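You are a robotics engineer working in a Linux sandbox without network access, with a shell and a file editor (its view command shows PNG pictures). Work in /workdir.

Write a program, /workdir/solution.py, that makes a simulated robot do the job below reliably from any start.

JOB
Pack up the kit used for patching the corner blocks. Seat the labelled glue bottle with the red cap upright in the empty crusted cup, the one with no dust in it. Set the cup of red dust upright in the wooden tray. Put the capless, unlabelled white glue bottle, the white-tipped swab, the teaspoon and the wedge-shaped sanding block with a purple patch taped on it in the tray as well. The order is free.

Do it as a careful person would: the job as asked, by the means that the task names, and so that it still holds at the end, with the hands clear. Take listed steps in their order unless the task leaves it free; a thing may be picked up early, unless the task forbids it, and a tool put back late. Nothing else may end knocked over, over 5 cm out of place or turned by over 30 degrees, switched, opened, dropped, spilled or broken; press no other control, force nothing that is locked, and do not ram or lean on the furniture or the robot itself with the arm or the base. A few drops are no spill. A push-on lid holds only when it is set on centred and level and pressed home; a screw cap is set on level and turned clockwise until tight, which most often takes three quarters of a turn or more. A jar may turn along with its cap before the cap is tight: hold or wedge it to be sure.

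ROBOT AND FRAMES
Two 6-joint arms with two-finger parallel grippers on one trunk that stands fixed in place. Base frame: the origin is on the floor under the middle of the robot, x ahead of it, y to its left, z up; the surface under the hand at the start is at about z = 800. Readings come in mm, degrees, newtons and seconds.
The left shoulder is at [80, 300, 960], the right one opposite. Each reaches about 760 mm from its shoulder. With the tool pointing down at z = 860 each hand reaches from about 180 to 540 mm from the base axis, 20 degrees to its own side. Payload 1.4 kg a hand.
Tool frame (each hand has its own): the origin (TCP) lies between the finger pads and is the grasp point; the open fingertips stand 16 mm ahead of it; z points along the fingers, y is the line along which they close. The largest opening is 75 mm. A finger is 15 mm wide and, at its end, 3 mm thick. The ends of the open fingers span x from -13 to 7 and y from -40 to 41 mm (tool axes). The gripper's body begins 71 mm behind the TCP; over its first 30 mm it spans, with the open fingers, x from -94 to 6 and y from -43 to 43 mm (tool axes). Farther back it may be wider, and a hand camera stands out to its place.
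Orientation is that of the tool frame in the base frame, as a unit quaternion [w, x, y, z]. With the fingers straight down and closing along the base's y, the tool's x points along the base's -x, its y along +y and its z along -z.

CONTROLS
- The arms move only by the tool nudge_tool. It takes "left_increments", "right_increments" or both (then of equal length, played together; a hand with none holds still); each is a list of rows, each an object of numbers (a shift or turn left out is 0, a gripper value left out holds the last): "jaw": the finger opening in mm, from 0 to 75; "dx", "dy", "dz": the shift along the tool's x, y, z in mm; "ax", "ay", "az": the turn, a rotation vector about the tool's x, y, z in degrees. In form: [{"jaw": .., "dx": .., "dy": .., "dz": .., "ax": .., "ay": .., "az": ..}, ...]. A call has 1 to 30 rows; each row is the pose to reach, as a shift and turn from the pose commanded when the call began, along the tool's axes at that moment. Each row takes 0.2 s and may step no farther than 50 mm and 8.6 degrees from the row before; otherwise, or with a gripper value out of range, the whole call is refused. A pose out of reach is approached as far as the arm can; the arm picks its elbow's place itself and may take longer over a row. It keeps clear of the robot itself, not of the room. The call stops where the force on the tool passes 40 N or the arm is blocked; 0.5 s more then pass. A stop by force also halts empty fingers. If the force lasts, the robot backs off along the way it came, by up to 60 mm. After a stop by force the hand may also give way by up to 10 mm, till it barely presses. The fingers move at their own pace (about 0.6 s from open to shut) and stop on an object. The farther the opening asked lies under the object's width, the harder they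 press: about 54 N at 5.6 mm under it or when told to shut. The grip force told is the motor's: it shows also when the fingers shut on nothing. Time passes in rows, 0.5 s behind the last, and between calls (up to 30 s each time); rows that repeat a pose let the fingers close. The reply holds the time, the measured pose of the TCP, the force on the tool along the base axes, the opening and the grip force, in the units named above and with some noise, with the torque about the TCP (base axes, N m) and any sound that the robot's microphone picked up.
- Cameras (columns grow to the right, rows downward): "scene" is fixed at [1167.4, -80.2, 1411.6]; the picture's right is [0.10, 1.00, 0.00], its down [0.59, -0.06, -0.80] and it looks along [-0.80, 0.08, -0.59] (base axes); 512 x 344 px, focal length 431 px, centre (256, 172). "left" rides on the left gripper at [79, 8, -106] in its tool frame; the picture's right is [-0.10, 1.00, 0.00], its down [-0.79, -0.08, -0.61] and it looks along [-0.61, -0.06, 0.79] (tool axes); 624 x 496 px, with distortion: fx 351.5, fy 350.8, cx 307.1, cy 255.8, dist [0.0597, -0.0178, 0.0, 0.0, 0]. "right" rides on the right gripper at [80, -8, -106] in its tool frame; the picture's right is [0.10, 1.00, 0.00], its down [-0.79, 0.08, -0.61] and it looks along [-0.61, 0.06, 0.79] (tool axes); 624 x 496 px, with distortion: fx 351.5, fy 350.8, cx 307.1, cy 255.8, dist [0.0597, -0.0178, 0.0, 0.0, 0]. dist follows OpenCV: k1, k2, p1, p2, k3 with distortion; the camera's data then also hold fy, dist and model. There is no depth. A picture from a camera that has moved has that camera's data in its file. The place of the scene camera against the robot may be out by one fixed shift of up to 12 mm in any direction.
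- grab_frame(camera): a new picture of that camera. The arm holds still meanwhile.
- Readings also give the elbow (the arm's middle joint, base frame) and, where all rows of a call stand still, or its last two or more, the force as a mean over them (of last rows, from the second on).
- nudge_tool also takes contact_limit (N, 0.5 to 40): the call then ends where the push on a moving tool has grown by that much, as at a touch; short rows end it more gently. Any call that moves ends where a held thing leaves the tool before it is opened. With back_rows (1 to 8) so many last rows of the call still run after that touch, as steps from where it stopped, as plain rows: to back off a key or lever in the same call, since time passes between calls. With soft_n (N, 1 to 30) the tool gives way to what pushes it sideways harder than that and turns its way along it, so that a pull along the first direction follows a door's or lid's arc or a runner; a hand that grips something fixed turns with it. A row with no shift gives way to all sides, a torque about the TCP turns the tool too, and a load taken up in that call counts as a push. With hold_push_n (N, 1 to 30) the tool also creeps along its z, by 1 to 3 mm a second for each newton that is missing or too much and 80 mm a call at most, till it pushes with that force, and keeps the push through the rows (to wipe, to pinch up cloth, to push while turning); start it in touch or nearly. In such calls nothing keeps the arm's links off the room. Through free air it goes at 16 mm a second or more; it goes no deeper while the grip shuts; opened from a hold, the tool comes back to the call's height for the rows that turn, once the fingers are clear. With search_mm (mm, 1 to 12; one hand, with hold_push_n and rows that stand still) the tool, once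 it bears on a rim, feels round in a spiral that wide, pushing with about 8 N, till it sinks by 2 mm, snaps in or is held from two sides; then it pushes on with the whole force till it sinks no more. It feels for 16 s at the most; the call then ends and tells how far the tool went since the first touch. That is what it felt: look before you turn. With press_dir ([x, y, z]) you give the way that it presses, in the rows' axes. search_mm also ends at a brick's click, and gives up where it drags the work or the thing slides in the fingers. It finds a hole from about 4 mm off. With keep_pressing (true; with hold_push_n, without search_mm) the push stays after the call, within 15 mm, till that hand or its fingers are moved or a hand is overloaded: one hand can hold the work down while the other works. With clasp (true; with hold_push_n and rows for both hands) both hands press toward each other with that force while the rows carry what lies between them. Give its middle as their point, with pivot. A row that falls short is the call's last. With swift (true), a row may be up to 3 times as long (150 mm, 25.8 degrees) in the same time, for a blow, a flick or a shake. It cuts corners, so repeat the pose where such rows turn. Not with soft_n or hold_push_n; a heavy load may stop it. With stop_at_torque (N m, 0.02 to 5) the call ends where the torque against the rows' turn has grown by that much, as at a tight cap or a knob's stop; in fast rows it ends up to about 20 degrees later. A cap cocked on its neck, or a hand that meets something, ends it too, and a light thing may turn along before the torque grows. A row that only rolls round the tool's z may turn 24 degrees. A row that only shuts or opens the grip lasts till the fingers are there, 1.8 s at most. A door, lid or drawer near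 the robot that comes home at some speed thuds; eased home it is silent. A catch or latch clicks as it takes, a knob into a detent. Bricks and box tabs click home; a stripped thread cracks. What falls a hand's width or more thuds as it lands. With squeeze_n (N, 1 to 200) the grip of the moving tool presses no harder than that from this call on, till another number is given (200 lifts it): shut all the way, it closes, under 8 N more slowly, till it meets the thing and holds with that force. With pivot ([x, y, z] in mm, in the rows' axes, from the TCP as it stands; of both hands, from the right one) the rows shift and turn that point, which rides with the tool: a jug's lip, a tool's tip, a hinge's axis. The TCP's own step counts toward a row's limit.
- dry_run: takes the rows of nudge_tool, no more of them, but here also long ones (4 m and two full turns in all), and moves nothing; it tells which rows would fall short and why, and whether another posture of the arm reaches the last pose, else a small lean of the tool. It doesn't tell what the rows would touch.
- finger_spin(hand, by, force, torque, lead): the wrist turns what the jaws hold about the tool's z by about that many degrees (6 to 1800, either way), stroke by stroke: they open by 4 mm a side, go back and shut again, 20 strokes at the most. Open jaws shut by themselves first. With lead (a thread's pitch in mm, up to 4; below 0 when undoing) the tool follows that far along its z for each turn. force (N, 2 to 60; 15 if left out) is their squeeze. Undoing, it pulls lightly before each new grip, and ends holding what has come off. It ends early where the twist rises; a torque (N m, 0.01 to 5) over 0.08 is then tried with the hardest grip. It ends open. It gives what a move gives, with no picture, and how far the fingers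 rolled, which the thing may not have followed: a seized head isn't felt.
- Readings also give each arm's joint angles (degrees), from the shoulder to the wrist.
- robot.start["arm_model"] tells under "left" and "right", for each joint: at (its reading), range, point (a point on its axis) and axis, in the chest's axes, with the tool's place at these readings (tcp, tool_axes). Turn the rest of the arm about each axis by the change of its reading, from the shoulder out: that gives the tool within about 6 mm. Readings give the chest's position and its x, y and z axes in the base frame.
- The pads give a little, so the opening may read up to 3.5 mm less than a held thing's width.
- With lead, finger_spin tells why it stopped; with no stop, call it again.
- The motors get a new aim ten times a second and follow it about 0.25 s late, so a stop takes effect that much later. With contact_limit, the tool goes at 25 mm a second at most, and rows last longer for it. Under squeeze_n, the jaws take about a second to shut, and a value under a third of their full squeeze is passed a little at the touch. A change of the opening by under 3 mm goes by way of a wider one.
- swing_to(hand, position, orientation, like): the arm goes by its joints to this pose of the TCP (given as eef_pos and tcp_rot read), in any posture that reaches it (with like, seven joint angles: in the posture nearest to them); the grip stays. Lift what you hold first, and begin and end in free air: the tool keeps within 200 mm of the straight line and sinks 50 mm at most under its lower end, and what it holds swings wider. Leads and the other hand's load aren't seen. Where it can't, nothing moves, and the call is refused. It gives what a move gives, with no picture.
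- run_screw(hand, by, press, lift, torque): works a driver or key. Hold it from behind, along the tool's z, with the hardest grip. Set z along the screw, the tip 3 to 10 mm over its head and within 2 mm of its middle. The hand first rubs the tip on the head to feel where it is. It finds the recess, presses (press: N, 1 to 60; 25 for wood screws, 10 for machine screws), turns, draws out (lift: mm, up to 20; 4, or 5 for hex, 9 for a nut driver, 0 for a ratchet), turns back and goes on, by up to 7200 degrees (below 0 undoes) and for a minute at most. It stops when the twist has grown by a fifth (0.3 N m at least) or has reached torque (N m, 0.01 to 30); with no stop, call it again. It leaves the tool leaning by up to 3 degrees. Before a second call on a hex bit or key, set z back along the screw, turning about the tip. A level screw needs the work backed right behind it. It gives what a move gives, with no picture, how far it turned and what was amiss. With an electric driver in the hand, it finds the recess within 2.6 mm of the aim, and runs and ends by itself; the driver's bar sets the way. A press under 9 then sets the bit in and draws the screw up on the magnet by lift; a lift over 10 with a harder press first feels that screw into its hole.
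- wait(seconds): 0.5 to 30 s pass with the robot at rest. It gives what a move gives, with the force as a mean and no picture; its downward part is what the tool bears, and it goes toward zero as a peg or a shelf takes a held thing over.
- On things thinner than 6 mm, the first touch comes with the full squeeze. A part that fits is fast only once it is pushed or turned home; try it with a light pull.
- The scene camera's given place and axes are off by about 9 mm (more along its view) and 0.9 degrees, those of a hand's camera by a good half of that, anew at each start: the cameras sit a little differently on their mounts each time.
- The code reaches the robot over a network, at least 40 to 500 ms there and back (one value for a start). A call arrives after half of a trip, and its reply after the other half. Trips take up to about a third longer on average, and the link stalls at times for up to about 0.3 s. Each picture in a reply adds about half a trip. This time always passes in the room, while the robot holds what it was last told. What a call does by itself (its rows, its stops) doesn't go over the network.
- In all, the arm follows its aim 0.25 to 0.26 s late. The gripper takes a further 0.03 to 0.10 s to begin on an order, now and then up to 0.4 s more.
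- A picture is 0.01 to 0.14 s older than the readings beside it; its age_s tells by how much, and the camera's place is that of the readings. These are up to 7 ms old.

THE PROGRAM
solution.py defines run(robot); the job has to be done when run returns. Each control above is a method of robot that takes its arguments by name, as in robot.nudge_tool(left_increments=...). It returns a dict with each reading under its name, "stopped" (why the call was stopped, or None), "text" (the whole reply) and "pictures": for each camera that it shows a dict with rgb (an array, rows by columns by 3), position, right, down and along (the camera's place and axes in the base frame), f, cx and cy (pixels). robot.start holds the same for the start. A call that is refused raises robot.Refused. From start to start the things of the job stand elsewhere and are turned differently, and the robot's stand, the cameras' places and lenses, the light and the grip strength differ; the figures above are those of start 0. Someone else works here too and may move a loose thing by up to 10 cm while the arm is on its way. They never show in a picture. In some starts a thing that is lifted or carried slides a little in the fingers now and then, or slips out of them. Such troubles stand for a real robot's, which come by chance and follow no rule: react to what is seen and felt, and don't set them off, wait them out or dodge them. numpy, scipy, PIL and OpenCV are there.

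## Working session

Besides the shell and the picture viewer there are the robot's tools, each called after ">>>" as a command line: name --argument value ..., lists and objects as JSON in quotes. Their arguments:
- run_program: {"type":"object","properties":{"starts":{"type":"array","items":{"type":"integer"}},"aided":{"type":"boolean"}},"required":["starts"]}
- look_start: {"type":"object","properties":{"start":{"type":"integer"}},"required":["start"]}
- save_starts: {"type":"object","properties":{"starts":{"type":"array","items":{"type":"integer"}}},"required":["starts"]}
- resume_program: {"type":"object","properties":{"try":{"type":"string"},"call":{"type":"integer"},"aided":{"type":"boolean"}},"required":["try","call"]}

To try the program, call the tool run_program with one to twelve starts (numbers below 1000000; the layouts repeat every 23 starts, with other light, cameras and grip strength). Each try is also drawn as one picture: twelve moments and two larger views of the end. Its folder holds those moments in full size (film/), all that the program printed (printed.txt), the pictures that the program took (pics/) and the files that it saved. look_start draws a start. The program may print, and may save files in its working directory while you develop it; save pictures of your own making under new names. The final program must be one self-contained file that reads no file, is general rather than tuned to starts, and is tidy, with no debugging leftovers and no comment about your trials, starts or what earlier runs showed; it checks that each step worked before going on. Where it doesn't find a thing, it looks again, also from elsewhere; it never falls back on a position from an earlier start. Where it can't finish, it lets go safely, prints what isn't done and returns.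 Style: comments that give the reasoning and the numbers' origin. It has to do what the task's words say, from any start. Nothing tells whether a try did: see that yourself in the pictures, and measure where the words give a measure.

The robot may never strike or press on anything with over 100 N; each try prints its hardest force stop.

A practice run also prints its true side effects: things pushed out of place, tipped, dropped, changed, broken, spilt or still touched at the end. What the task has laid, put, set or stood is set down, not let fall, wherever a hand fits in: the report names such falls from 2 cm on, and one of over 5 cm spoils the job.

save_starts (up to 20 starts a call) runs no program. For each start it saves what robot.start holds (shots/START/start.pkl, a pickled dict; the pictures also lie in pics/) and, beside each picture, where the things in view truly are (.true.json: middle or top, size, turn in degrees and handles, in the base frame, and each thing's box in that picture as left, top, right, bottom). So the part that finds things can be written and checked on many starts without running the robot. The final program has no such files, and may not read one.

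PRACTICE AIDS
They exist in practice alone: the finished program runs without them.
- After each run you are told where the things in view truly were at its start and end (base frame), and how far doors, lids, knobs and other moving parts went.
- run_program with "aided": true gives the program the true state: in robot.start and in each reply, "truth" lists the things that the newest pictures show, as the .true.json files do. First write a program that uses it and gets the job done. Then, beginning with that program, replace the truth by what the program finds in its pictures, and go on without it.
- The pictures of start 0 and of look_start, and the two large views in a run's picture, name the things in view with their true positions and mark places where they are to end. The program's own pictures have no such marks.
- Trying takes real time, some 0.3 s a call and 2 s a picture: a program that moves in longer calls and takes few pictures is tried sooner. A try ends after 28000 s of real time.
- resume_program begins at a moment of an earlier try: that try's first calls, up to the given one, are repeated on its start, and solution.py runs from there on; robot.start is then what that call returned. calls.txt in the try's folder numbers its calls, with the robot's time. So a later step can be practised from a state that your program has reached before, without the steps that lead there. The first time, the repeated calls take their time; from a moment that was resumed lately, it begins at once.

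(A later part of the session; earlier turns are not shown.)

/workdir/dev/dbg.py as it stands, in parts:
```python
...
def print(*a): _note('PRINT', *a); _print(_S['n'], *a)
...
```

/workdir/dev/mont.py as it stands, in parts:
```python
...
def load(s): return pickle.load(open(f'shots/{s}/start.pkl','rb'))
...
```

>>> run_program --starts '[19,94,9,80,13,17]' --aided true

```text
start 19: the program ran to its end; ended at 879 s after 437 calls; force stops 0; side effects: spare thin glue/cap was pushed out of place; spare thin glue/cap came off; picture: runs/029_start19/film.png
truly, at the start (base frame, mm): labelled thin-glue bottle middle [687.0, -226.0, 852.0], turned 173.0 degrees; bottle cup top [690.0, -132.0, 803.0], turned -90.0 degrees; taped sanding block middle [530.0, 236.0, 818.0], turned 179.0 degrees; wooden tray top [520.0, -30.0, 808.0], turned -92.0 degrees; red dust cup middle [672.0, 158.0, 832.0], turned 118.0 degrees; bare thin-glue bottle middle [503.0, 112.0, 852.0], turned 102.0 degrees; teaspoon middle [527.0, -388.0, 807.0], turned 36.0 degrees; glue swab middle [478.0, -196.0, 804.0], turned -14.0 degrees; nozzle cap middle [687.0, -226.0, 895.0], turned 173.0 degrees; wooden tray middle [520.0, -30.0, 825.0], turned -90.0 degrees; bottle cup middle [690.0, -130.0, 831.0], turned -90.0 degrees
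truly, at the end (base frame, mm): labelled thin-glue bottle middle [612.0, -210.0, 817.0], turned -106.0 degrees; bottle cup top [690.0, -132.0, 803.0], turned -90.0 degrees; taped sanding block middle [530.0, 236.0, 818.0], turned 179.0 degrees; wooden tray top [520.0, -30.0, 808.0], turned -92.0 degrees; red dust cup middle [672.0, 158.0, 832.0], turned 118.0 degrees; bare thin-glue bottle middle [503.0, 112.0, 852.0], turned 102.0 degrees; teaspoon middle [527.0, -388.0, 807.0], turned 36.0 degrees; nozzle cap middle [693.0, -234.0, 806.0], turned -126.0 degrees; bottle cup middle [690.0, -130.0, 831.0], turned -90.0 degrees; sander lever middle [877.0, -176.0, 909.0], turned to -0.0 degrees (shut 0.0, open 9.0); air sander middle [859.0, -190.0, 861.0], turned -142.0 degrees; sander pad middle [897.0, -160.0, 811.0], turned to 0.0 degrees (shut 0.0, open 360.0); wooden tray middle [520.0, -30.0, 825.0], turned -90.0 degrees; corner block middle [935.0, -338.0, 822.0], turned 85.0 degrees; corner block middle [973.0, -285.0, 819.0], turned 118.0 degrees; corner block middle [952.0, -84.0, 822.0], turned -66.0 degrees
truly, parts that move: sander lever turns from 0 (shut) to 9 (open) degrees: -0 at the start, -0 to -0 on the way, -0 at the end; sander pad turns from 0 (shut) to 360 (open) degrees: 0 at the start, 0 to 0 on the way, 0 at the end
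47 cycles; last: {'h': 83.7, 'squeeze': 40, 'tilt': 49.2, 'err': [-1.1, -0.1, -0.8], 'err2': [3.2, 0.4, 1.6], 'a': [10.3, 38.0, -38.0, 1.0, 0.0], 'b': [10.3, 37.5, -39.0, 2.0, 0.0], 'c': [10.3, 38.0, -37.8, 2.0, 0.0], 'd': [10.3, 37.3, -67.5, 90.0, 1.0]}

start 94: the program ran to its end; ended at 833 s after 360 calls; force stops 0; side effects: spare thin glue/cap came off; spare thin glue/cap is still touched; picture: runs/029_start94/film.png
truly, at the start (base frame, mm): labelled thin-glue bottle middle [589.0, -285.0, 852.0], turned 139.0 degrees; taped sanding block middle [708.0, 164.0, 818.0], turned -165.0 degrees; wooden tray top [520.0, 20.0, 808.0], turned -92.0 degrees; red dust cup middle [697.0, 46.0, 832.0], turned -44.0 degrees; bare thin-glue bottle middle [585.0, 259.0, 852.0], turned -126.0 degrees; teaspoon middle [456.0, -331.0, 807.0], turned -180.0 degrees; glue swab middle [545.0, -191.0, 804.0], turned -21.0 degrees; nozzle cap middle [589.0, -285.0, 895.0], turned 139.0 degrees; wooden tray middle [520.0, 20.0, 825.0], turned -90.0 degrees; bottle cup middle [690.0, -80.0, 831.0], turned -90.0 degrees
truly, at the end (base frame, mm): labelled thin-glue bottle middle [493.0, -296.0, 818.0], turned 86.0 degrees; bottle cup top [690.0, -82.0, 803.0], turned -90.0 degrees; taped sanding block middle [708.0, 164.0, 818.0], turned -165.0 degrees; wooden tray top [520.0, 20.0, 808.0], turned -92.0 degrees; red dust cup middle [697.0, 46.0, 832.0], turned -44.0 degrees; bare thin-glue bottle middle [585.0, 259.0, 852.0], turned -126.0 degrees; teaspoon middle [456.0, -331.0, 807.0], turned -180.0 degrees; glue swab middle [545.0, -191.0, 804.0], turned -21.0 degrees; nozzle cap middle [573.0, -287.0, 919.0], turned 134.0 degrees; bottle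 cup middle [690.0, -80.0, 831.0], turned -90.0 degrees; wooden tray middle [520.0, 20.0, 825.0], turned -90.0 degrees; sander lever middle [877.0, -126.0, 909.0], turned to -0.0 degrees (shut 0.0, open 9.0); air sander middle [859.0, -140.0, 861.0], turned -142.0 degrees; corner block middle [935.0, -288.0, 822.0], turned 85.0 degrees; sander hose middle [798.0, -581.0, 821.0]; sander pad middle [897.0, -110.0, 811.0], turned to 0.0 degrees (shut 0.0, open 360.0)
truly, parts that move: sander lever turns from 0 (shut) to 9 (open) degrees: -0 at the start, -0 to -0 on the way, -0 at the end; sander pad turns from 0 (shut) to 360 (open) degrees: 0 at the start, 0 to 0 on the way, 0 at the end
39 cycles; last: {'h': 85.8, 'squeeze': 40, 'tilt': 57.3, 'err': [-0.2, -0.0, -0.1], 'err2': [2.2, 0.1, 1.8], 'a': [10.5, 38.0, -39.7, 1.0, 0.0], 'b': [10.5, 36.8, -84.2, 74.0, 1.0]}

start 9: the program ran to its end; ended at 688 s after 342 calls; force stops 0; side effects: spare thin glue/cap came off; spare thin glue/cap is still touched; picture: runs/029_start9/film.png
truly, at the start (base frame, mm): labelled thin-glue bottle middle [532.0, -307.0, 852.0], turned -15.0 degrees; taped sanding block middle [596.0, 300.0, 818.0], turned -165.0 degrees; wooden tray top [420.0, 20.0, 808.0], turned -92.0 degrees; red dust cup middle [613.0, 210.0, 832.0], turned 75.0 degrees; bare thin-glue bottle middle [411.0, 207.0, 852.0], turned -17.0 degrees; teaspoon middle [350.0, -278.0, 807.0], turned 51.0 degrees; glue swab middle [433.0, -292.0, 804.0], turned -82.0 degrees; wooden tray middle [420.0, 20.0, 825.0], turned -90.0 degrees; nozzle cap middle [532.0, -307.0, 895.0], turned -15.0 degrees; corner block middle [738.0, 256.0, 819.0], turned -142.0 degrees; corner block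 middle [762.0, 289.0, 819.0], turned 171.0 degrees; corner block middle [735.0, 137.0, 822.0], turned 75.0 degrees; sander hose middle [698.0, -581.0, 821.0]; corner block middle [767.0, 177.0, 826.0], turned 127.0 degrees; corner block middle [798.0, 255.0, 822.0], turned -102.0 degrees; bottle cup middle [590.0, -80.0, 831.0], turned -90.0 degrees
truly, at the end (base frame, mm): labelled thin-glue bottle middle [532.0, -309.0, 852.0], turned -21.0 degrees; taped sanding block middle [596.0, 300.0, 818.0], turned -165.0 degrees; wooden tray top [420.0, 20.0, 808.0], turned -92.0 degrees; red dust cup middle [613.0, 210.0, 832.0], turned 75.0 degrees; bare thin-glue bottle middle [411.0, 207.0, 852.0], turned -17.0 degrees; teaspoon middle [350.0, -278.0, 807.0], turned 51.0 degrees; glue swab middle [433.0, -292.0, 804.0], turned -82.0 degrees; nozzle cap middle [522.0, -308.0, 929.0], turned -21.0 degrees; bottle cup middle [590.0, -80.0, 831.0], turned -90.0 degrees; sander lever middle [777.0, -126.0, 909.0], turned to -0.0 degrees (shut 0.0, open 9.0); corner block middle [835.0, -288.0, 822.0], turned 85.0 degrees; air sander middle [759.0, -140.0, 861.0], turned -142.0 degrees; sander hose middle [698.0, -581.0, 821.0]; corner block middle [865.0, -313.0, 840.0], turned -102.0 degrees; sander pad middle [797.0, -110.0, 811.0], turned to 0.0 degrees (shut 0.0, open 360.0); wooden tray middle [420.0, 20.0, 825.0], turned -90.0 degrees
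truly, parts that move: sander lever turns from 0 (shut) to 9 (open) degrees: -0 at the start, -0 to -0 on the way, -0 at the end; sander pad turns from 0 (shut) to 360 (open) degrees: 0 at the start, 0 to 0 on the way, 0 at the end
37 cycles; last: {'h': 91.8, 'squeeze': 40, 'tilt': 50.1, 'err': [-1.5, 1.2, -1.7], 'err2': [0.9, 0.3, -0.4], 'a': [10.5, 34.5, -40.6, 1.0, 1.0], 'b': [10.5, 34.8, -73.2, 0.0, 1.0]}

start 80: the program ran to its end; ended at 108 s after 45 calls; force stops 0; side effects: none; picture: runs/029_start80/film.png
truly, at the start (base frame, mm): labelled thin-glue bottle middle [570.0, -232.0, 852.0], turned 156.0 degrees; bottle cup top [640.0, -82.0, 803.0], turned -90.0 degrees; taped sanding block middle [608.0, 277.0, 818.0], turned -131.0 degrees; wooden tray top [470.0, 20.0, 808.0], turned -92.0 degrees; red dust cup middle [670.0, 51.0, 832.0], turned 139.0 degrees; bare thin-glue bottle middle [469.0, 255.0, 852.0], turned -29.0 degrees; teaspoon middle [443.0, -159.0, 807.0], turned -135.0 degrees; glue swab middle [423.0, -272.0, 803.0], turned -178.0 degrees; nozzle cap middle [570.0, -232.0, 895.0], turned 156.0 degrees; wooden tray middle [470.0, 20.0, 825.0], turned -90.0 degrees; bottle cup middle [640.0, -80.0, 831.0], turned -90.0 degrees; corner block middle [785.0, 137.0, 822.0], turned 75.0 degrees; corner block middle [817.0, 177.0, 826.0], turned 127.0 degrees
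truly, at the end (base frame, mm): labelled thin-glue bottle middle [620.0, -228.0, 816.0], turned 99.0 degrees; bottle cup top [640.0, -82.0, 803.0], turned -90.0 degrees; taped sanding block middle [608.0, 277.0, 818.0], turned -131.0 degrees; wooden tray top [470.0, 20.0, 808.0], turned -92.0 degrees; red dust cup middle [670.0, 51.0, 832.0], turned 139.0 degrees; bare thin-glue bottle middle [469.0, 255.0, 852.0], turned -29.0 degrees; teaspoon middle [443.0, -159.0, 807.0], turned -135.0 degrees; glue swab middle [423.0, -272.0, 803.0], turned -178.0 degrees; nozzle cap middle [662.0, -221.0, 816.0], turned 99.0 degrees; bottle cup middle [640.0, -80.0, 831.0], turned -90.0 degrees; wooden tray middle [470.0, 20.0, 825.0], turned -90.0 degrees; sander lever middle [827.0, -126.0, 909.0], turned to -0.0 degrees (shut 0.0, open 9.0); air sander middle [809.0, -140.0, 861.0], turned -142.0 degrees; sander pad middle [847.0, -110.0, 811.0], turned to 0.0 degrees (shut 0.0, open 360.0); corner block middle [885.0, -288.0, 822.0], turned 85.0 degrees; corner block middle [915.0, -313.0, 840.0], turned -102.0 degrees
truly, parts that move: sander lever turns from 0 (shut) to 9 (open) degrees: -0 at the start, -0 to -0 on the way, -0 at the end; sander pad turns from 0 (shut) to 360 (open) degrees: 0 at the start, 0 to 0 on the way, 0 at the end
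the right arm was stopped: stopped in row 6 (right hand): the held thing left the tool; the commanded pose is now the measured one
4 cycles; last: {'h': 75.3, 'squeeze': 20, 'tilt': 49.5, 'err': [-4.5, -1.5, -6.6], 'err2': [-0.2, -1.8, -3.5], 'a': [19.3, 16.2, -31.7, 0.0, 0.0]}

start 13: the program ran to its end; ended at 563 s after 250 calls; force stops 0; side effects: none; picture: runs/029_start13/film.png
truly, at the start (base frame, mm): labelled thin-glue bottle middle [689.0, -155.0, 852.0], turned 163.0 degrees; bottle cup top [690.0, -82.0, 803.0], turned -90.0 degrees; taped sanding block middle [555.0, 195.0, 818.0], turned 50.0 degrees; wooden tray top [520.0, 20.0, 808.0], turned -92.0 degrees; red dust cup middle [680.0, 97.0, 832.0], turned 78.0 degrees; bare thin-glue bottle middle [530.0, 286.0, 852.0], turned -98.0 degrees; teaspoon middle [492.0, -340.0, 807.0], turned 38.0 degrees; glue swab middle [487.0, -191.0, 804.0], turned -177.0 degrees; wooden tray middle [520.0, 20.0, 825.0], turned -90.0 degrees; nozzle cap middle [689.0, -155.0, 895.0], turned 163.0 degrees; bottle cup middle [690.0, -80.0, 831.0], turned -90.0 degrees
truly, at the end (base frame, mm): labelled thin-glue bottle middle [755.0, -151.0, 816.0], turned 98.0 degrees; bottle cup top [691.0, -76.0, 803.0], turned -90.0 degrees; taped sanding block middle [555.0, 195.0, 818.0], turned 50.0 degrees; red dust cup middle [680.0, 97.0, 832.0], turned 78.0 degrees; bare thin-glue bottle middle [530.0, 286.0, 852.0], turned -98.0 degrees; teaspoon middle [492.0, -340.0, 807.0], turned 38.0 degrees; glue swab middle [487.0, -191.0, 804.0], turned -177.0 degrees; bottle cup middle [691.0, -74.0, 831.0], turned -90.0 degrees; nozzle cap middle [798.0, -145.0, 816.0], turned 98.0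 degrees; sander lever middle [877.0, -126.0, 909.0], turned to -0.0 degrees (shut 0.0, open 9.0); air sander middle [859.0, -140.0, 861.0], turned -142.0 degrees; sander pad middle [897.0, -110.0, 811.0], turned to -0.3 degrees (shut 0.0, open 360.0); wooden tray middle [520.0, 20.0, 825.0], turned -90.0 degrees; corner block middle [935.0, -288.0, 822.0], turned 85.0 degrees; corner block middle [973.0, -235.0, 819.0], turned 118.0 degrees; corner block middle [952.0, -34.0, 822.0], turned -66.0 degrees
truly, parts that move: sander lever turns from 0 (shut) to 9 (open) degrees: -0 at the start, -0 to -0 on the way, -0 at the end; sander pad turns from 0 (shut) to 360 (open) degrees: 0 at the start, -0.3 to 0 on the way, -0.3 at the end
the right arm was stopped: stopped in row 2 (right hand): the held thing left the tool; the commanded pose is now the measured one
27 cycles; last: {'h': 74.6, 'squeeze': 20, 'tilt': 55.8, 'err': [1.9, 1.0, 3.6], 'err2': [2.5, 0.1, -1.8], 'a': [19.2, 16.4, -10.8, 1.0, 0.0], 'b': [16.5, 0.1, -38.3, 45.0, 0.0]}

start 17: the program ran to its end; ended at 1173 s after 554 calls; force stops 0; side effects: none; picture: runs/029_start17/film.png
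truly, at the start (base frame, mm): labelled thin-glue bottle middle [507.0, -348.0, 852.0], turned 25.0 degrees; taped sanding block middle [545.0, 275.0, 818.0], turned 120.0 degrees; wooden tray top [420.0, -30.0, 808.0], turned -92.0 degrees; red dust cup middle [584.0, 98.0, 832.0], turned 128.0 degrees; bare thin-glue bottle middle [401.0, 143.0, 852.0], turned 173.0 degrees; teaspoon middle [454.0, -286.0, 807.0], turned 177.0 degrees; glue swab middle [381.0, -192.0, 804.0], turned 16.0 degrees; nozzle cap middle [507.0, -348.0, 895.0], turned 25.0 degrees; wooden tray middle [420.0, -30.0, 825.0], turned -90.0 degrees; corner block middle [738.0, 206.0, 819.0], turned -142.0 degrees; corner block middle [762.0, 239.0, 819.0], turned 171.0 degrees; sander hose middle [698.0, -631.0, 821.0]; corner block middle [735.0, 87.0, 822.0], turned 75.0 degrees; corner block middle [767.0, 127.0, 826.0], turned 127.0 degrees; corner block middle [798.0, 205.0, 822.0], turned -102.0 degrees
truly, at the end (base frame, mm): labelled thin-glue bottle middle [508.0, -348.0, 852.0], turned 25.0 degrees; taped sanding block middle [545.0, 275.0, 818.0], turned 120.0 degrees; wooden tray top [420.0, -30.0, 808.0], turned -92.0 degrees; red dust cup middle [584.0, 98.0, 832.0], turned 128.0 degrees; bare thin-glue bottle middle [401.0, 143.0, 852.0], turned 173.0 degrees; teaspoon middle [454.0, -286.0, 807.0], turned 177.0 degrees; glue swab middle [381.0, -192.0, 804.0], turned 16.0 degrees; nozzle cap middle [508.0, -348.0, 895.0], turned 25.0 degrees; bottle cup middle [590.0, -130.0, 831.0], turned -90.0 degrees; sander lever middle [777.0, -176.0, 909.0], turned to -0.0 degrees (shut 0.0, open 9.0); air sander middle [759.0, -190.0, 861.0], turned -142.0 degrees; corner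 block middle [835.0, -338.0, 822.0], turned 85.0 degrees; wooden tray middle [420.0, -30.0, 825.0], turned -90.0 degrees; sander hose middle [698.0, -631.0, 821.0]; sander pad middle [797.0, -160.0, 811.0], turned to 0.0 degrees (shut 0.0, open 360.0); corner block middle [865.0, -363.0, 840.0], turned -102.0 degrees
truly, parts that move: sander lever turns from 0 (shut) to 9 (open) degrees: -0 at the start, -0 to -0 on the way, -0 at the end; sander pad turns from 0 (shut) to 360 (open) degrees: 0 at the start, 0 to 0 on the way, 0 at the end
60 cycles; last: {'h': 89.7, 'squeeze': 40, 'tilt': 48.1, 'err': [-1.1, -1.1, -2.1], 'err2': [-1.4, -0.7, -3.4], 'a': [11.6, 34.7, -36.9, 0.0, 0.0], 'b': [11.6, 33.9, -37.8, 1.0, 0.0], 'c': [11.6, 34.6, -37.0, 1.0, 0.0], 'd': [11.6, 34.7, -36.9, 0.0, 0.0]}
```

```bash
cd /workdir && cat > dev/t_cyc.py <<'E'
import pickle,glob,sys,numpy as np
rows=[]
for d in sorted(sum([glob.glob(f'runs/{p}_*') for p in sys.argv[1:]],[])):
    try: R=pickle.load(open(d+'/cyc.pkl','rb'))
    except Exception: continue
    for r in R:
        a=r['a'];e=r.get('d') or r.get('c') or r.get('b') or a
        r['start']=d.split('start')[1];r['slide']=a[2]-e[2];r['pop']=e[4];r['lost']='d' not in r;r['H']=r['h']+r['err2'][2];rows.append(r)
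print(len(rows))
for sq in sorted({int(r['squeeze']) for r in rows}):
    print('squeeze',sq)
    for lo,hi in [(0,3),(3,11.0),(11.0,11.6),(11.6,12.3),(12.3,13.6),(13.6,16),(16,19),(19,40)]:
        S=[r for r in rows if r['squeeze']==sq and lo<=r['a'][0]<hi]
        if S: print(' op %4.1f-%4.1f n=%3d H %3.0f..%3.0f  h %3.0f..%3.0f pops %d lost %d slides'%(lo,hi,len(S),min(r['H'] for r in S),max(r['H'] for r in S),min(r['h'] for r in S),max(r['h'] for r in S),sum(r['pop'] for r in S),sum(r['lost'] for r in S)),[(r['start'],round(r['slide'])) for r in S if r['slide']>3.5],'tilt max',max((r.get('c') or r['a'])[3] for r in S))
for s in sorted({r['start'] for r in rows}):
    print(s,' '.join('%.0f:%.1f%s'%(r['h'],r['a'][0],'*'*(r['squeeze']>30)+'P'*r['pop']) for r in sorted([r for r in rows if r['start']==s],key=lambda r:r['h'])))
E
python3 dev/t_cyc.py 029
```

```text
214
squeeze 20
 op  0.0- 3.0 n=  1 H  70.. 70  h  82.. 82 pops 0 lost 1 slides [] tilt max 0
 op  3.0-11.0 n= 33 H  85..103  h  83..100 pops 0 lost 0 slides [] tilt max 3
 op 11.6-12.3 n= 17 H  81.. 91  h  77.. 99 pops 0 lost 0 slides [] tilt max 4
 op 12.3-13.6 n= 33 H  76.. 83  h  73.. 87 pops 0 lost 0 slides [('13', 11)] tilt max 3
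 op 13.6-16.0 n=  9 H  75.. 80  h  74.. 82 pops 0 lost 0 slides [] tilt max 2
 op 16.0-19.0 n=  6 H  72.. 76  h  73.. 78 pops 0 lost 0 slides [('9', 4), ('9', 7)] tilt max 3
 op 19.0-40.0 n=  9 H  72.. 74  h  75.. 77 pops 0 lost 2 slides [('13', 28), ('9', 13), ('9', 9), ('9', 6)] tilt max 1
squeeze 40
 op  3.0-11.0 n= 47 H  85..102  h  84..100 pops 3 lost 2 slides [('19', 30), ('9', 33), ('94', 44)] tilt max 5
 op 11.0-11.6 n=  4 H  88.. 90  h  91.. 94 pops 0 lost 0 slides [] tilt max 1
 op 11.6-12.3 n= 23 H  78.. 87  h  77.. 90 pops 0 lost 0 slides [('13', 4)] tilt max 2
 op 12.3-13.6 n= 25 H  75.. 86  h  73.. 89 pops 0 lost 0 slides [('13', 15)] tilt max 3
 op 13.6-16.0 n=  3 H  76.. 77  h  74.. 79 pops 0 lost 0 slides [] tilt max 2
 op 16.0-19.0 n=  2 H  74.. 76  h  76.. 78 pops 0 lost 0 slides [] tilt max 1
 op 19.0-40.0 n=  2 H  72.. 74  h  73.. 78 pops 0 lost 0 slides [] tilt max 1Traceback (most recent call last):
  File "/workdir/dev/t_cyc.py", line 16, in <module>
    print(s,' '.join('%.0f:%.1f%s'%(r['h'],r['a'][0],'*'*(r['squeeze']>30)+'P'*r['pop']) for r in sorted([r for r in rows if r['start']==s],key=lambda r:r['h'])))
            ~~~~~~~~^^^^^^^^^^^^^^^^^^^^^^^^^^^^^^^^^^^^^^^^^^^^^^^^^^^^^^^^^^^^^^^^^^^^^^^^^^^^^^^^^^^^^^^^^^^^^^^^^^^^^^^^^^^^^^^^^^^^^^^^^^^^^^^^^^^^^^^^^^^^^
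  File "/workdir/dev/t_cyc.py", line 16, in <genexpr>
    print(s,' '.join('%.0f:%.1f%s'%(r['h'],r['a'][0],'*'*(r['squeeze']>30)+'P'*r['pop']) for r in sorted([r for r in rows if r['start']==s],key=lambda r:r['h'])))
                                                     ~~~^^~~~~~~~~~~~~~~~~
TypeError: can't multiply sequence by non-int of type 'numpy.bool'
```

```bash
cd /workdir && ls && wc -l src/*.py && cat src/d_plan.py
```

```text
build.py
dev
pics
runs
shots
solution.py
src
start0
view
  296 src/a_geometry.py
  298 src/b_vision.py
  304 src/c_world.py
  294 src/d_plan.py
  388 src/e_job.py
 1580 total


# ---------------------------------------------------------------- planning
# Plans are found by trying many at once and adding up what speaks against each. A cost of
# about 1 is a near miss or an awkward posture; from HOPELESS on something would touch.
HOPELESS = 9
RELEASE = 11  # mm by which the fingers open to let go: clear of the thing, and still of its neighbours
# Each thing is held near its balance or above it. The labelled bottle is taken by its neck, since the
# cup leaves no room beside its body and its cap is only pushed on: the lower edges of the leaning fingers,
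# 9 mm under the TCP, cross the neck about 74 mm up, while their tips pass over the shoulder. The dust cup
# is about as wide as the jaws open, so it is pinched by its wall.
#   squeeze  N: many times the thing's weight, and least on the open bottle, which could ooze
#   width    what the fingers close on; aside: how far from the thing's axis
#   skew     how far off square the fingers may come, since the closing pads turn the thing
#   roll     how far it may be turned about its length when let go, since it then settles by itself
# and as (least, best, most):
#   along, height  the TCP's place on the thing
#   tilt     how far the fingers lean along the thing, for reach and to keep the wrist off tall things
#   opening  on the way in: wide for a safe approach, narrow between neighbours
GRIPS = {
    SWAB: dict(squeeze=20, width=4, aside=0, skew=0, roll=30,
               along=(-18, -8, 4), height=(0, 0, 0), tilt=(-15, 10, 45), opening=(20, 36, 36)),
    SPOON: dict(squeeze=25, width=5, aside=0, skew=0, roll=18,
                along=(-10, 4, 12), height=(2, 2, 2), tilt=(-15, 10, 45), opening=(20, 36, 36)),
    BLOCK: dict(squeeze=20, width=31, aside=0, skew=35, roll=6,
                along=(-5, 0, 5), height=(18, 21, 27), tilt=(-15, 20, 55), opening=(46, 60, 72)),
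    BARE: dict(squeeze=15, width=33, aside=0, skew=0, roll=2,
               along=(0, 0, 0), height=(36, 42, 46), tilt=(25, 38, 55), opening=(48, 62, 62)),
    CAPPED: dict(squeeze=20, width=13, aside=0, skew=0, roll=2,
                 along=(-2, 0, 0), height=(82, 83, 85), tilt=(40, 48, 64), opening=(32, 50, 50)),
    DUST: dict(squeeze=30, width=3, aside=33.5, skew=0, roll=2,
               along=(-8, -2, 2), height=(52, 54, 60), tilt=(10, 30, 64), opening=(16, 26, 26)),
}
# A lying bottle is taken by its neck, with the fingers leaning back so that they can stand it up.
# Where they can't get at it so, it is first taken by its body and laid down beside the tray.
BY_THE_BODY = dict(GRIPS[BARE], skew=30,
                   along=(-24, -8, 0), height=(18, 18, 24), tilt=(-15, 15, 45), opening=(43, 58, 62))
BY_THE_NECK = dict(GRIPS[CAPPED], squeeze=45,  # firm, since the body overhangs
                   along=(38, 39, 41), height=(18, 18, 20), tilt=(-34, -15, 45))
FALLEN_GRIPS = {CAPPED: BY_THE_NECK, BARE: BY_THE_NECK, BLOCK: dict(GRIPS[BLOCK], width=34, skew=25)}
# Where each should go in the tray: (away from the robot, to its left, turn). The flat things
# lie along the near wall, where the right arm reaches best. The cup, which is held highest,
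# takes the corner farthest from the left arm, and the block and the bottle fill up from there.
SLOTS = {SWAB: (-52, 0, 90), SPOON: (-29, 12, 90), DUST: (33, -52, 0), BLOCK: (10, 38, 90), BARE: (52, 62, 0)}


def hand_points(opening):
    """Points over the hand, and the radius that each stands for: fingers, body, camera, wrist."""
    z = np.array([16, 8, 0, -8, -20, -32, -45, -58])
    back, thick = (np.interp(-z, -FINGER[:, 0], FINGER[:, k]) for k in (1, 2))
    finger = np.vstack([vec(7, 0, z), vec(7, thick, z), vec(back, 0, z), vec(back, thick, z),
                        vec(back / 2, thick, z)[3:], vec(7, 43, -58)[None]])
    finger = finger + vec(0, np.asarray(opening)[..., None] / 2, 0)
    balls = np.array([(x, y, -78, 20) for x in (-76, -44, -12) for y in (-25, 0, 25)]
                     + [(84, 0, -110, 22), (55, 0, -115, 9), (30, 0, -115, 9)]
                     + [(-44, 0, z, 40) for z in (-135, -185, -235)])
    centres = np.broadcast_to(balls[:, :3], finger.shape[:-2] + (len(balls), 3))
    points = np.concatenate([finger, finger * (1, -1, 1), centres], -2)
    return points, np.r_[np.zeros(2 * finger.shape[-2]), balls[:, 3]]


def crowding(gaps, room):
    """Cost of a gap: it rises to 1 as the wanted room is used up, and steeply on touching."""
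    return ((room - gaps).clip(0) / room) ** 2 + 2 * (1 - gaps).clip(0)


def clash(things, points, radii=0.0, room=15):
    """Cost of bringing each set of points (... x n x 3) close to things (name -> pose)."""
    cost = np.zeros(points.shape[:-2])
    radii = np.broadcast_to(radii, points.shape[:-1])
    for name, pose in things.items():
        corners = apply(pose, CORNERS[name])
        near = np.logical_and.reduce([abs(points[..., k] - (low + high) / 2) < (high - low) / 2 + room + radii
                                      for k, (low, high) in enumerate(zip(corners.min(0), corners.max(0)))])
        if near.any():
            gaps = np.full(near.shape, float(room))
            gaps[near] = gap(name, pose, points[near]) - radii[near]
            cost += crowding(gaps.min(-1), room)
    return cost


def strain(world, hand, tools):
    """Cost of poses at the end of the arm's reach (516 mm straight) or of a joint's range."""
    joints, span = world.joints_for(hand, tools)
    over = np.maximum(JOINT_LOW + 5 - joints, joints - JOINT_HIGH + 5)
    return (2 * (span - 513).clip(0) + 0.2 * ((span - 485).clip(0) / 25) ** 2
            + over.clip(0).sum(-1) + 0.05 * (((over + 20).clip(0) / 20) ** 2).sum(-1))


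def trouble(world, hand, tools, opening, name=None, grip=None, room=15):
    """Cost of hand poses: reach, and nearness to the bench and to all but the named thing, which
    rides along if there is a grip (the tool's pose in the thing's frame)."""
    others = world.standing(but=name)
    points, radii = hand_points(opening)
    points = apply(tools, points)
    over_bench = (points[..., 2] - radii)[..., radii > 0].min(-1) - BENCH - FLOORS[TRAY]
    cost = strain(world, hand, tools) + clash(others, points, radii, room) + crowding(over_bench, 12)
    if grip is not None:
        cost = cost + clash(others, apply(tools @ inv(grip), SKINS[name]), room=room - 5)
    return cost


def optimise(cost, ranges, rounds=40, crowd=70):
    """Differential evolution. `ranges` maps names to (least, best, most); cost(values) judges many
    at once, and leaving the best value costs a little more. Gives the least cost and its values."""
    names = list(ranges)
    low, best, high = np.array([[r[0], np.nan if r[1] is None else r[1], r[2]] for r in ranges.values()], float).T

    def judge(x):
        return cost(dict(zip(names, x.T))) + np.nansum(((x - best) / (high - low + 1e-6)) ** 2, axis=1)

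    x = rng.uniform(low, high, (12 * crowd, len(names)))
    costs = judge(x)
    keep = np.argsort(costs)[:crowd]
    x, costs = x[keep], costs[keep]
    for _ in range(rounds):
        leaders = x[np.argsort(costs)[rng.integers(crowd // 5, size=crowd)]]
        tried = x + rng.uniform(0.4, 0.9, (crowd, 1)) * (leaders - x + rng.permutation(x) - rng.permutation(x))
        tried = np.where(rng.random(x.shape) < 0.7, tried, x).clip(low, high)
        new = judge(tried)
        x[new < costs], costs = tried[new < costs], np.minimum(new, costs)
    return costs.min(), dict(zip(names, x[costs.argmin()]))


def persist(cost, ranges):
    """Optimise, and begin anew up to twice if the best plan is a poor one."""
    plans = [optimise(cost, ranges)]
    while len(plans) < 3 and min(least for least, _ in plans) > 1.5:
        plans.append(optimise(cost, ranges))
    return min(plans, key=lambda plan: plan[0])


def to_polar(hand, tool):
    """A pose as (azimuth, radius, height, heading from the azimuth, sideways lean, tilt) about the shoulder."""
    around = azimuth(hand, tool[:3, 3])
    angles = Rotation.from_matrix((spin(z=-around) @ tool @ spin(y=180))[:3, :3]).as_euler("ZXY", degrees=True)
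    return np.r_[around, norm((tool[:3, 3] - shoulder(hand))[:2]), tool[2, 3], angles * (1, 1, -1)]


def from_polar(hand, polar):
    around, radius, height, heading, sideways, tilt = np.moveaxis(polar, -1, 0)
    return (frame(shoulder(hand) * (1, 1, 0), vec(0, 0, around)) @ frame(vec(radius, 0, height), vec(0, 0, heading))
            @ spin(x=sideways) @ spin(y=180 - tilt))


def plan_travel(world, hand, goal, opening):
    """A way to a pose, by two points raised and drawn in as far as needed. Even steps in polar
    terms turn a carried thing only about the vertical. Gives the cost and the corner poses."""
    name = world.held(hand)
    grip = inv(world.pose(name)) @ world.pose(hand) if name else None
    start, end = to_polar(hand, world.pose(hand)), to_polar(hand, goal)

    def corners(v):
        first = start + vec(0, -v["in"], v["up"], 0, 0, 0) + 0.08 * (end - start)
        second = end + vec(0, -v["out"], v["down"], 0, 0, 0) - 0.08 * (end - start)
        return np.stack(np.broadcast_arrays(start, first, second, end), -2)

    # The way is tested every 15 mm or 8 degrees, so that no bottle neck slips between two tests.
    distance, angle = apart(world.pose(hand), goal)
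    ends, between = np.arange(1, 6) / 6, np.linspace(1, 2, 4 + int(max(distance / 15, angle / 8)))
    tests = np.r_[ends, between, 2 + ends]
    weights = np.array([np.interp(tests, range(4), row) for row in np.eye(4)]).T

    def cost(v):
        tools = from_polar(hand, weights @ corners(v))
        # Tested a little low and with wide berths: a fast arm trails its aim, and a load may slide down.
        costs = trouble(world, hand, shift(z=-7) @ tools, opening, name, grip, room=40) + strain(world, hand, tools)
        if name:  # the load stays off the bench, and no nearer to its edge than need be
            costs += crowding(apply(tools @ inv(grip), SKINS[name])[..., 2].min(-1) - BENCH, 25)
            costs += ((min(world.pose(hand)[0, 3], goal[0, 3]) - tools[..., 0, 3]).clip(0) / 30) ** 2
        return costs.max(-1) + costs.sum(-1) / 3

    ranges = {"up": (0, 0, 140), "in": (0, 0, 150), "down": (0, 0, 140), "out": (0, 0, 150)}
    least, values = optimise(cost, ranges, rounds=8, crowd=15)
    return least, from_polar(hand, corners(values))


def backed_off(tools, up, back):
    """A hand pose raised, and drawn back toward its own camera."""
    behind = unit(np.cross(tools[..., :3, 1], (0, 0, -1)))
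    return frame(behind * np.asarray(back)[..., None] + vec(0, 0, up)) @ tools


def tray_frame(world):
    """The tray's floor, with x away from the robot and y along the tray to the robot's left."""
    pose = world.pose(TRAY) @ shift(z=FLOORS[TRAY])
    return pose @ spin(z=90 if pose[0, 1] > 0 else -90)


def grip_rules(world, name, beside):
    return BY_THE_BODY if beside else (FALLEN_GRIPS if fallen(name, world.pose(name)) else GRIPS)[name]


def grip_pose(world, hand, name, v):
    """The tool's pose in a thing's frame."""
    pose, along, height = world.pose(name), v["along"], v["height"]
    if name in ROUND and not fallen(name, pose):
        turn = azimuth(hand, pose[:3, 3]) - math.degrees(math.atan2(pose[1, 0], pose[0, 0])) + v["heading"]
    else:
        turn = 180 * (v["flip"] > 0)
        if name != SWAB:  # the swab alone is measured from the end that faces the hand's camera
            along = along * np.cos(np.radians(turn))
    if name in (SWAB, SPOON):  # flat things are gripped with the fingertips on the bench
        tilt = np.radians(v["tilt"])
        height = height + 16 * np.cos(tilt) + np.maximum(7 * np.sin(tilt), -5 * np.sin(tilt))
        along = along - 10 * np.sin(tilt)
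    place = vec(along, np.sign(v["flip"]) * GRIPS[name]["aside"], height)
    return inv(stance(name, pose)) @ spin(z=turn) @ pointing(place, 0, v["tilt"])


def squared(name, pose, v):
    """A thing's pose once the closing pads have turned it square to themselves."""
    return footing(name, pose) @ spin(z=v["skew"]) @ stance(name, pose)


def rest_ranges(name, beside=False):
    """What is free in setting a thing down at its goal, or on the clear bench beside the tray:
    its place (u, v), how it is turned, and how far the hand then rises and draws back."""
    roll = GRIPS[name]["roll"]
    ranges = {"roll": (-roll, 0, roll), "pitch": (-4, 0, 4), "turn": (-90, None, 90), "over": (-1, None, 1),
              "rise": (50, 62, 90), "retreat": (0, 15, 60)}
    if beside:
        return dict(ranges, u=(-40, None, 80), beside=(180, 240, 290))
    if name == CAPPED:  # it comes in over the cup's rim (59 mm), but low enough for the hand's camera to see that
        return dict(ranges, u=(-14, 0, 14), v=(-14, 0, 14), rise=(64, 70, 90))
    return dict(ranges, u=(-60, SLOTS[name][0], 60), v=(-80, SLOTS[name][1], 80))


def rest_pose(world, hand, name, grip, v):
    """The thing's pose when it is let go."""
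    lie = stance(name, world.pose(name))
    if "beside" in v:  # as it lies, but with its top pointing away from the robot
        place = (tray_frame(world) @ shift(v["u"], SIDE[hand] * v["beside"], -FLOORS[TRAY]))[..., :3, 3]
        return frame(place, vec(0, 0, azimuth(hand, place) + v["turn"])) @ lie
    box = shift(*world.pose(CUP)[:3, 3] + (0, 0, FLOORS[CUP])) if name == CAPPED else tray_frame(world)
    place = box @ shift(v["u"], v["v"])
    if name in ROUND:
        heading = np.degrees(np.arctan2(-grip[..., 0, 1], grip[..., 1, 1]))
        upright = frame(place[..., :3, 3], vec(0, 0, azimuth(hand, place[..., :3, 3]) + v["turn"]))
        pose = upright @ spin(v["roll"], v["pitch"]) @ spin(z=-heading)
    else:
        free = 1 if name == BLOCK else 0.15  # the long things fit only along the tray
        turn = SLOTS[name][2] + free * v["turn"] + 180 * (v["over"] > 0)
        pose = place @ spin(z=turn) @ spin(v["roll"], v["pitch"]) @ lie
    # Leaning, it meets the floor with an edge.
    return shift(z=box[2, 3] - apply(pose, CORNERS[name])[..., 2].min(-1)) @ pose


def rest_cost(world, hand, name, grip, v):
    """Cost of a resting place, of the hand's way in and out, and of taking room that others need."""
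    pose = rest_pose(world, hand, name, grip, v)
    tool = pose @ grip
    tools = np.stack([backed_off(tool, share * v["rise"], share * v["retreat"]) for share in (0, 0.3, 1)]
                     + [shift(z=v["rise"]) @ tool])
    width = world.opening[hand] if name in world.holder else grip_rules(world, name, "beside" in v)["width"]
    cost = trouble(world, hand, tools, width + RELEASE, name).sum(0)
    skin = apply(pose, SKINS[name])
    cost += 2 * clash(world.standing(but=name), skin, room=10)
    if "beside" in v:  # from there the arm has to reach the grip that stands it up
        cost += 3 * strain(world, hand, pose @ inv(STANCES[name][1]) @ pointing((50, 0, 18), 0, -22))
    elif name != CAPPED:
        tray = tray_frame(world)
        cost += (abs(apply(inv(tray), skin)[..., :2]) - (76, 96)).max((-1, -2)).clip(0)
        waiting = {other: tray @ frame((u, w, 0), (0, 0, turn)) for other, (u, w, turn) in SLOTS.items()
                   if other != name and not world.inside(other, TRAY)}
        off_slot = np.hypot(v["u"] - SLOTS[name][0], v["v"] - SLOTS[name][1])
        cost += 0.2 * clash(waiting, skin, room=8) + (off_slot / 45) ** 2
    return cost


def plan_rest(world, hand, name):
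    """Where to set down the held thing. Gives the cost and the plan's values."""
    grip = inv(world.pose(name)) @ world.pose(hand)
    return persist(lambda v: rest_cost(world, hand, name, grip, v), rest_ranges(name))


def plan_pick(world, hand, name, beside=False):
    """A grip that suits both the thing's present place and its next. Gives the cost and the values."""
    pose, spec = world.pose(name), grip_rules(world, name, beside)

    def cost(v):
        grip = grip_pose(world, hand, name, v)
        tool = squared(name, pose, v) @ grip
        tools = np.stack([backed_off(tool, share * v["up"], share * v["back"]) for share in (0, 0.25, 0.55, 1)])
        points, radii = hand_points(v["opening"])
        own = clash({name: pose}, apply(tools, points), radii, room=7)
        return ((trouble(world, hand, tools, v["opening"], name, grip) + own).sum(0)
                + (v["skew"] / 25) ** 2 + rest_cost(world, hand, name, grip, v))

    # Heading: from where a round thing is approached; flip: from which end or side; up, back: the way in.
    ranges = {key: spec[key] for key in ("along", "height", "tilt", "opening")}
    ranges.update(rest_ranges(name, beside), skew=(-spec["skew"], 0, spec["skew"]),
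                  heading=(-80, 0, 80), flip=(-1, None, 1), up=(50, 70, 90), back=(0, 25, 70))
    return persist(cost, ranges)
```

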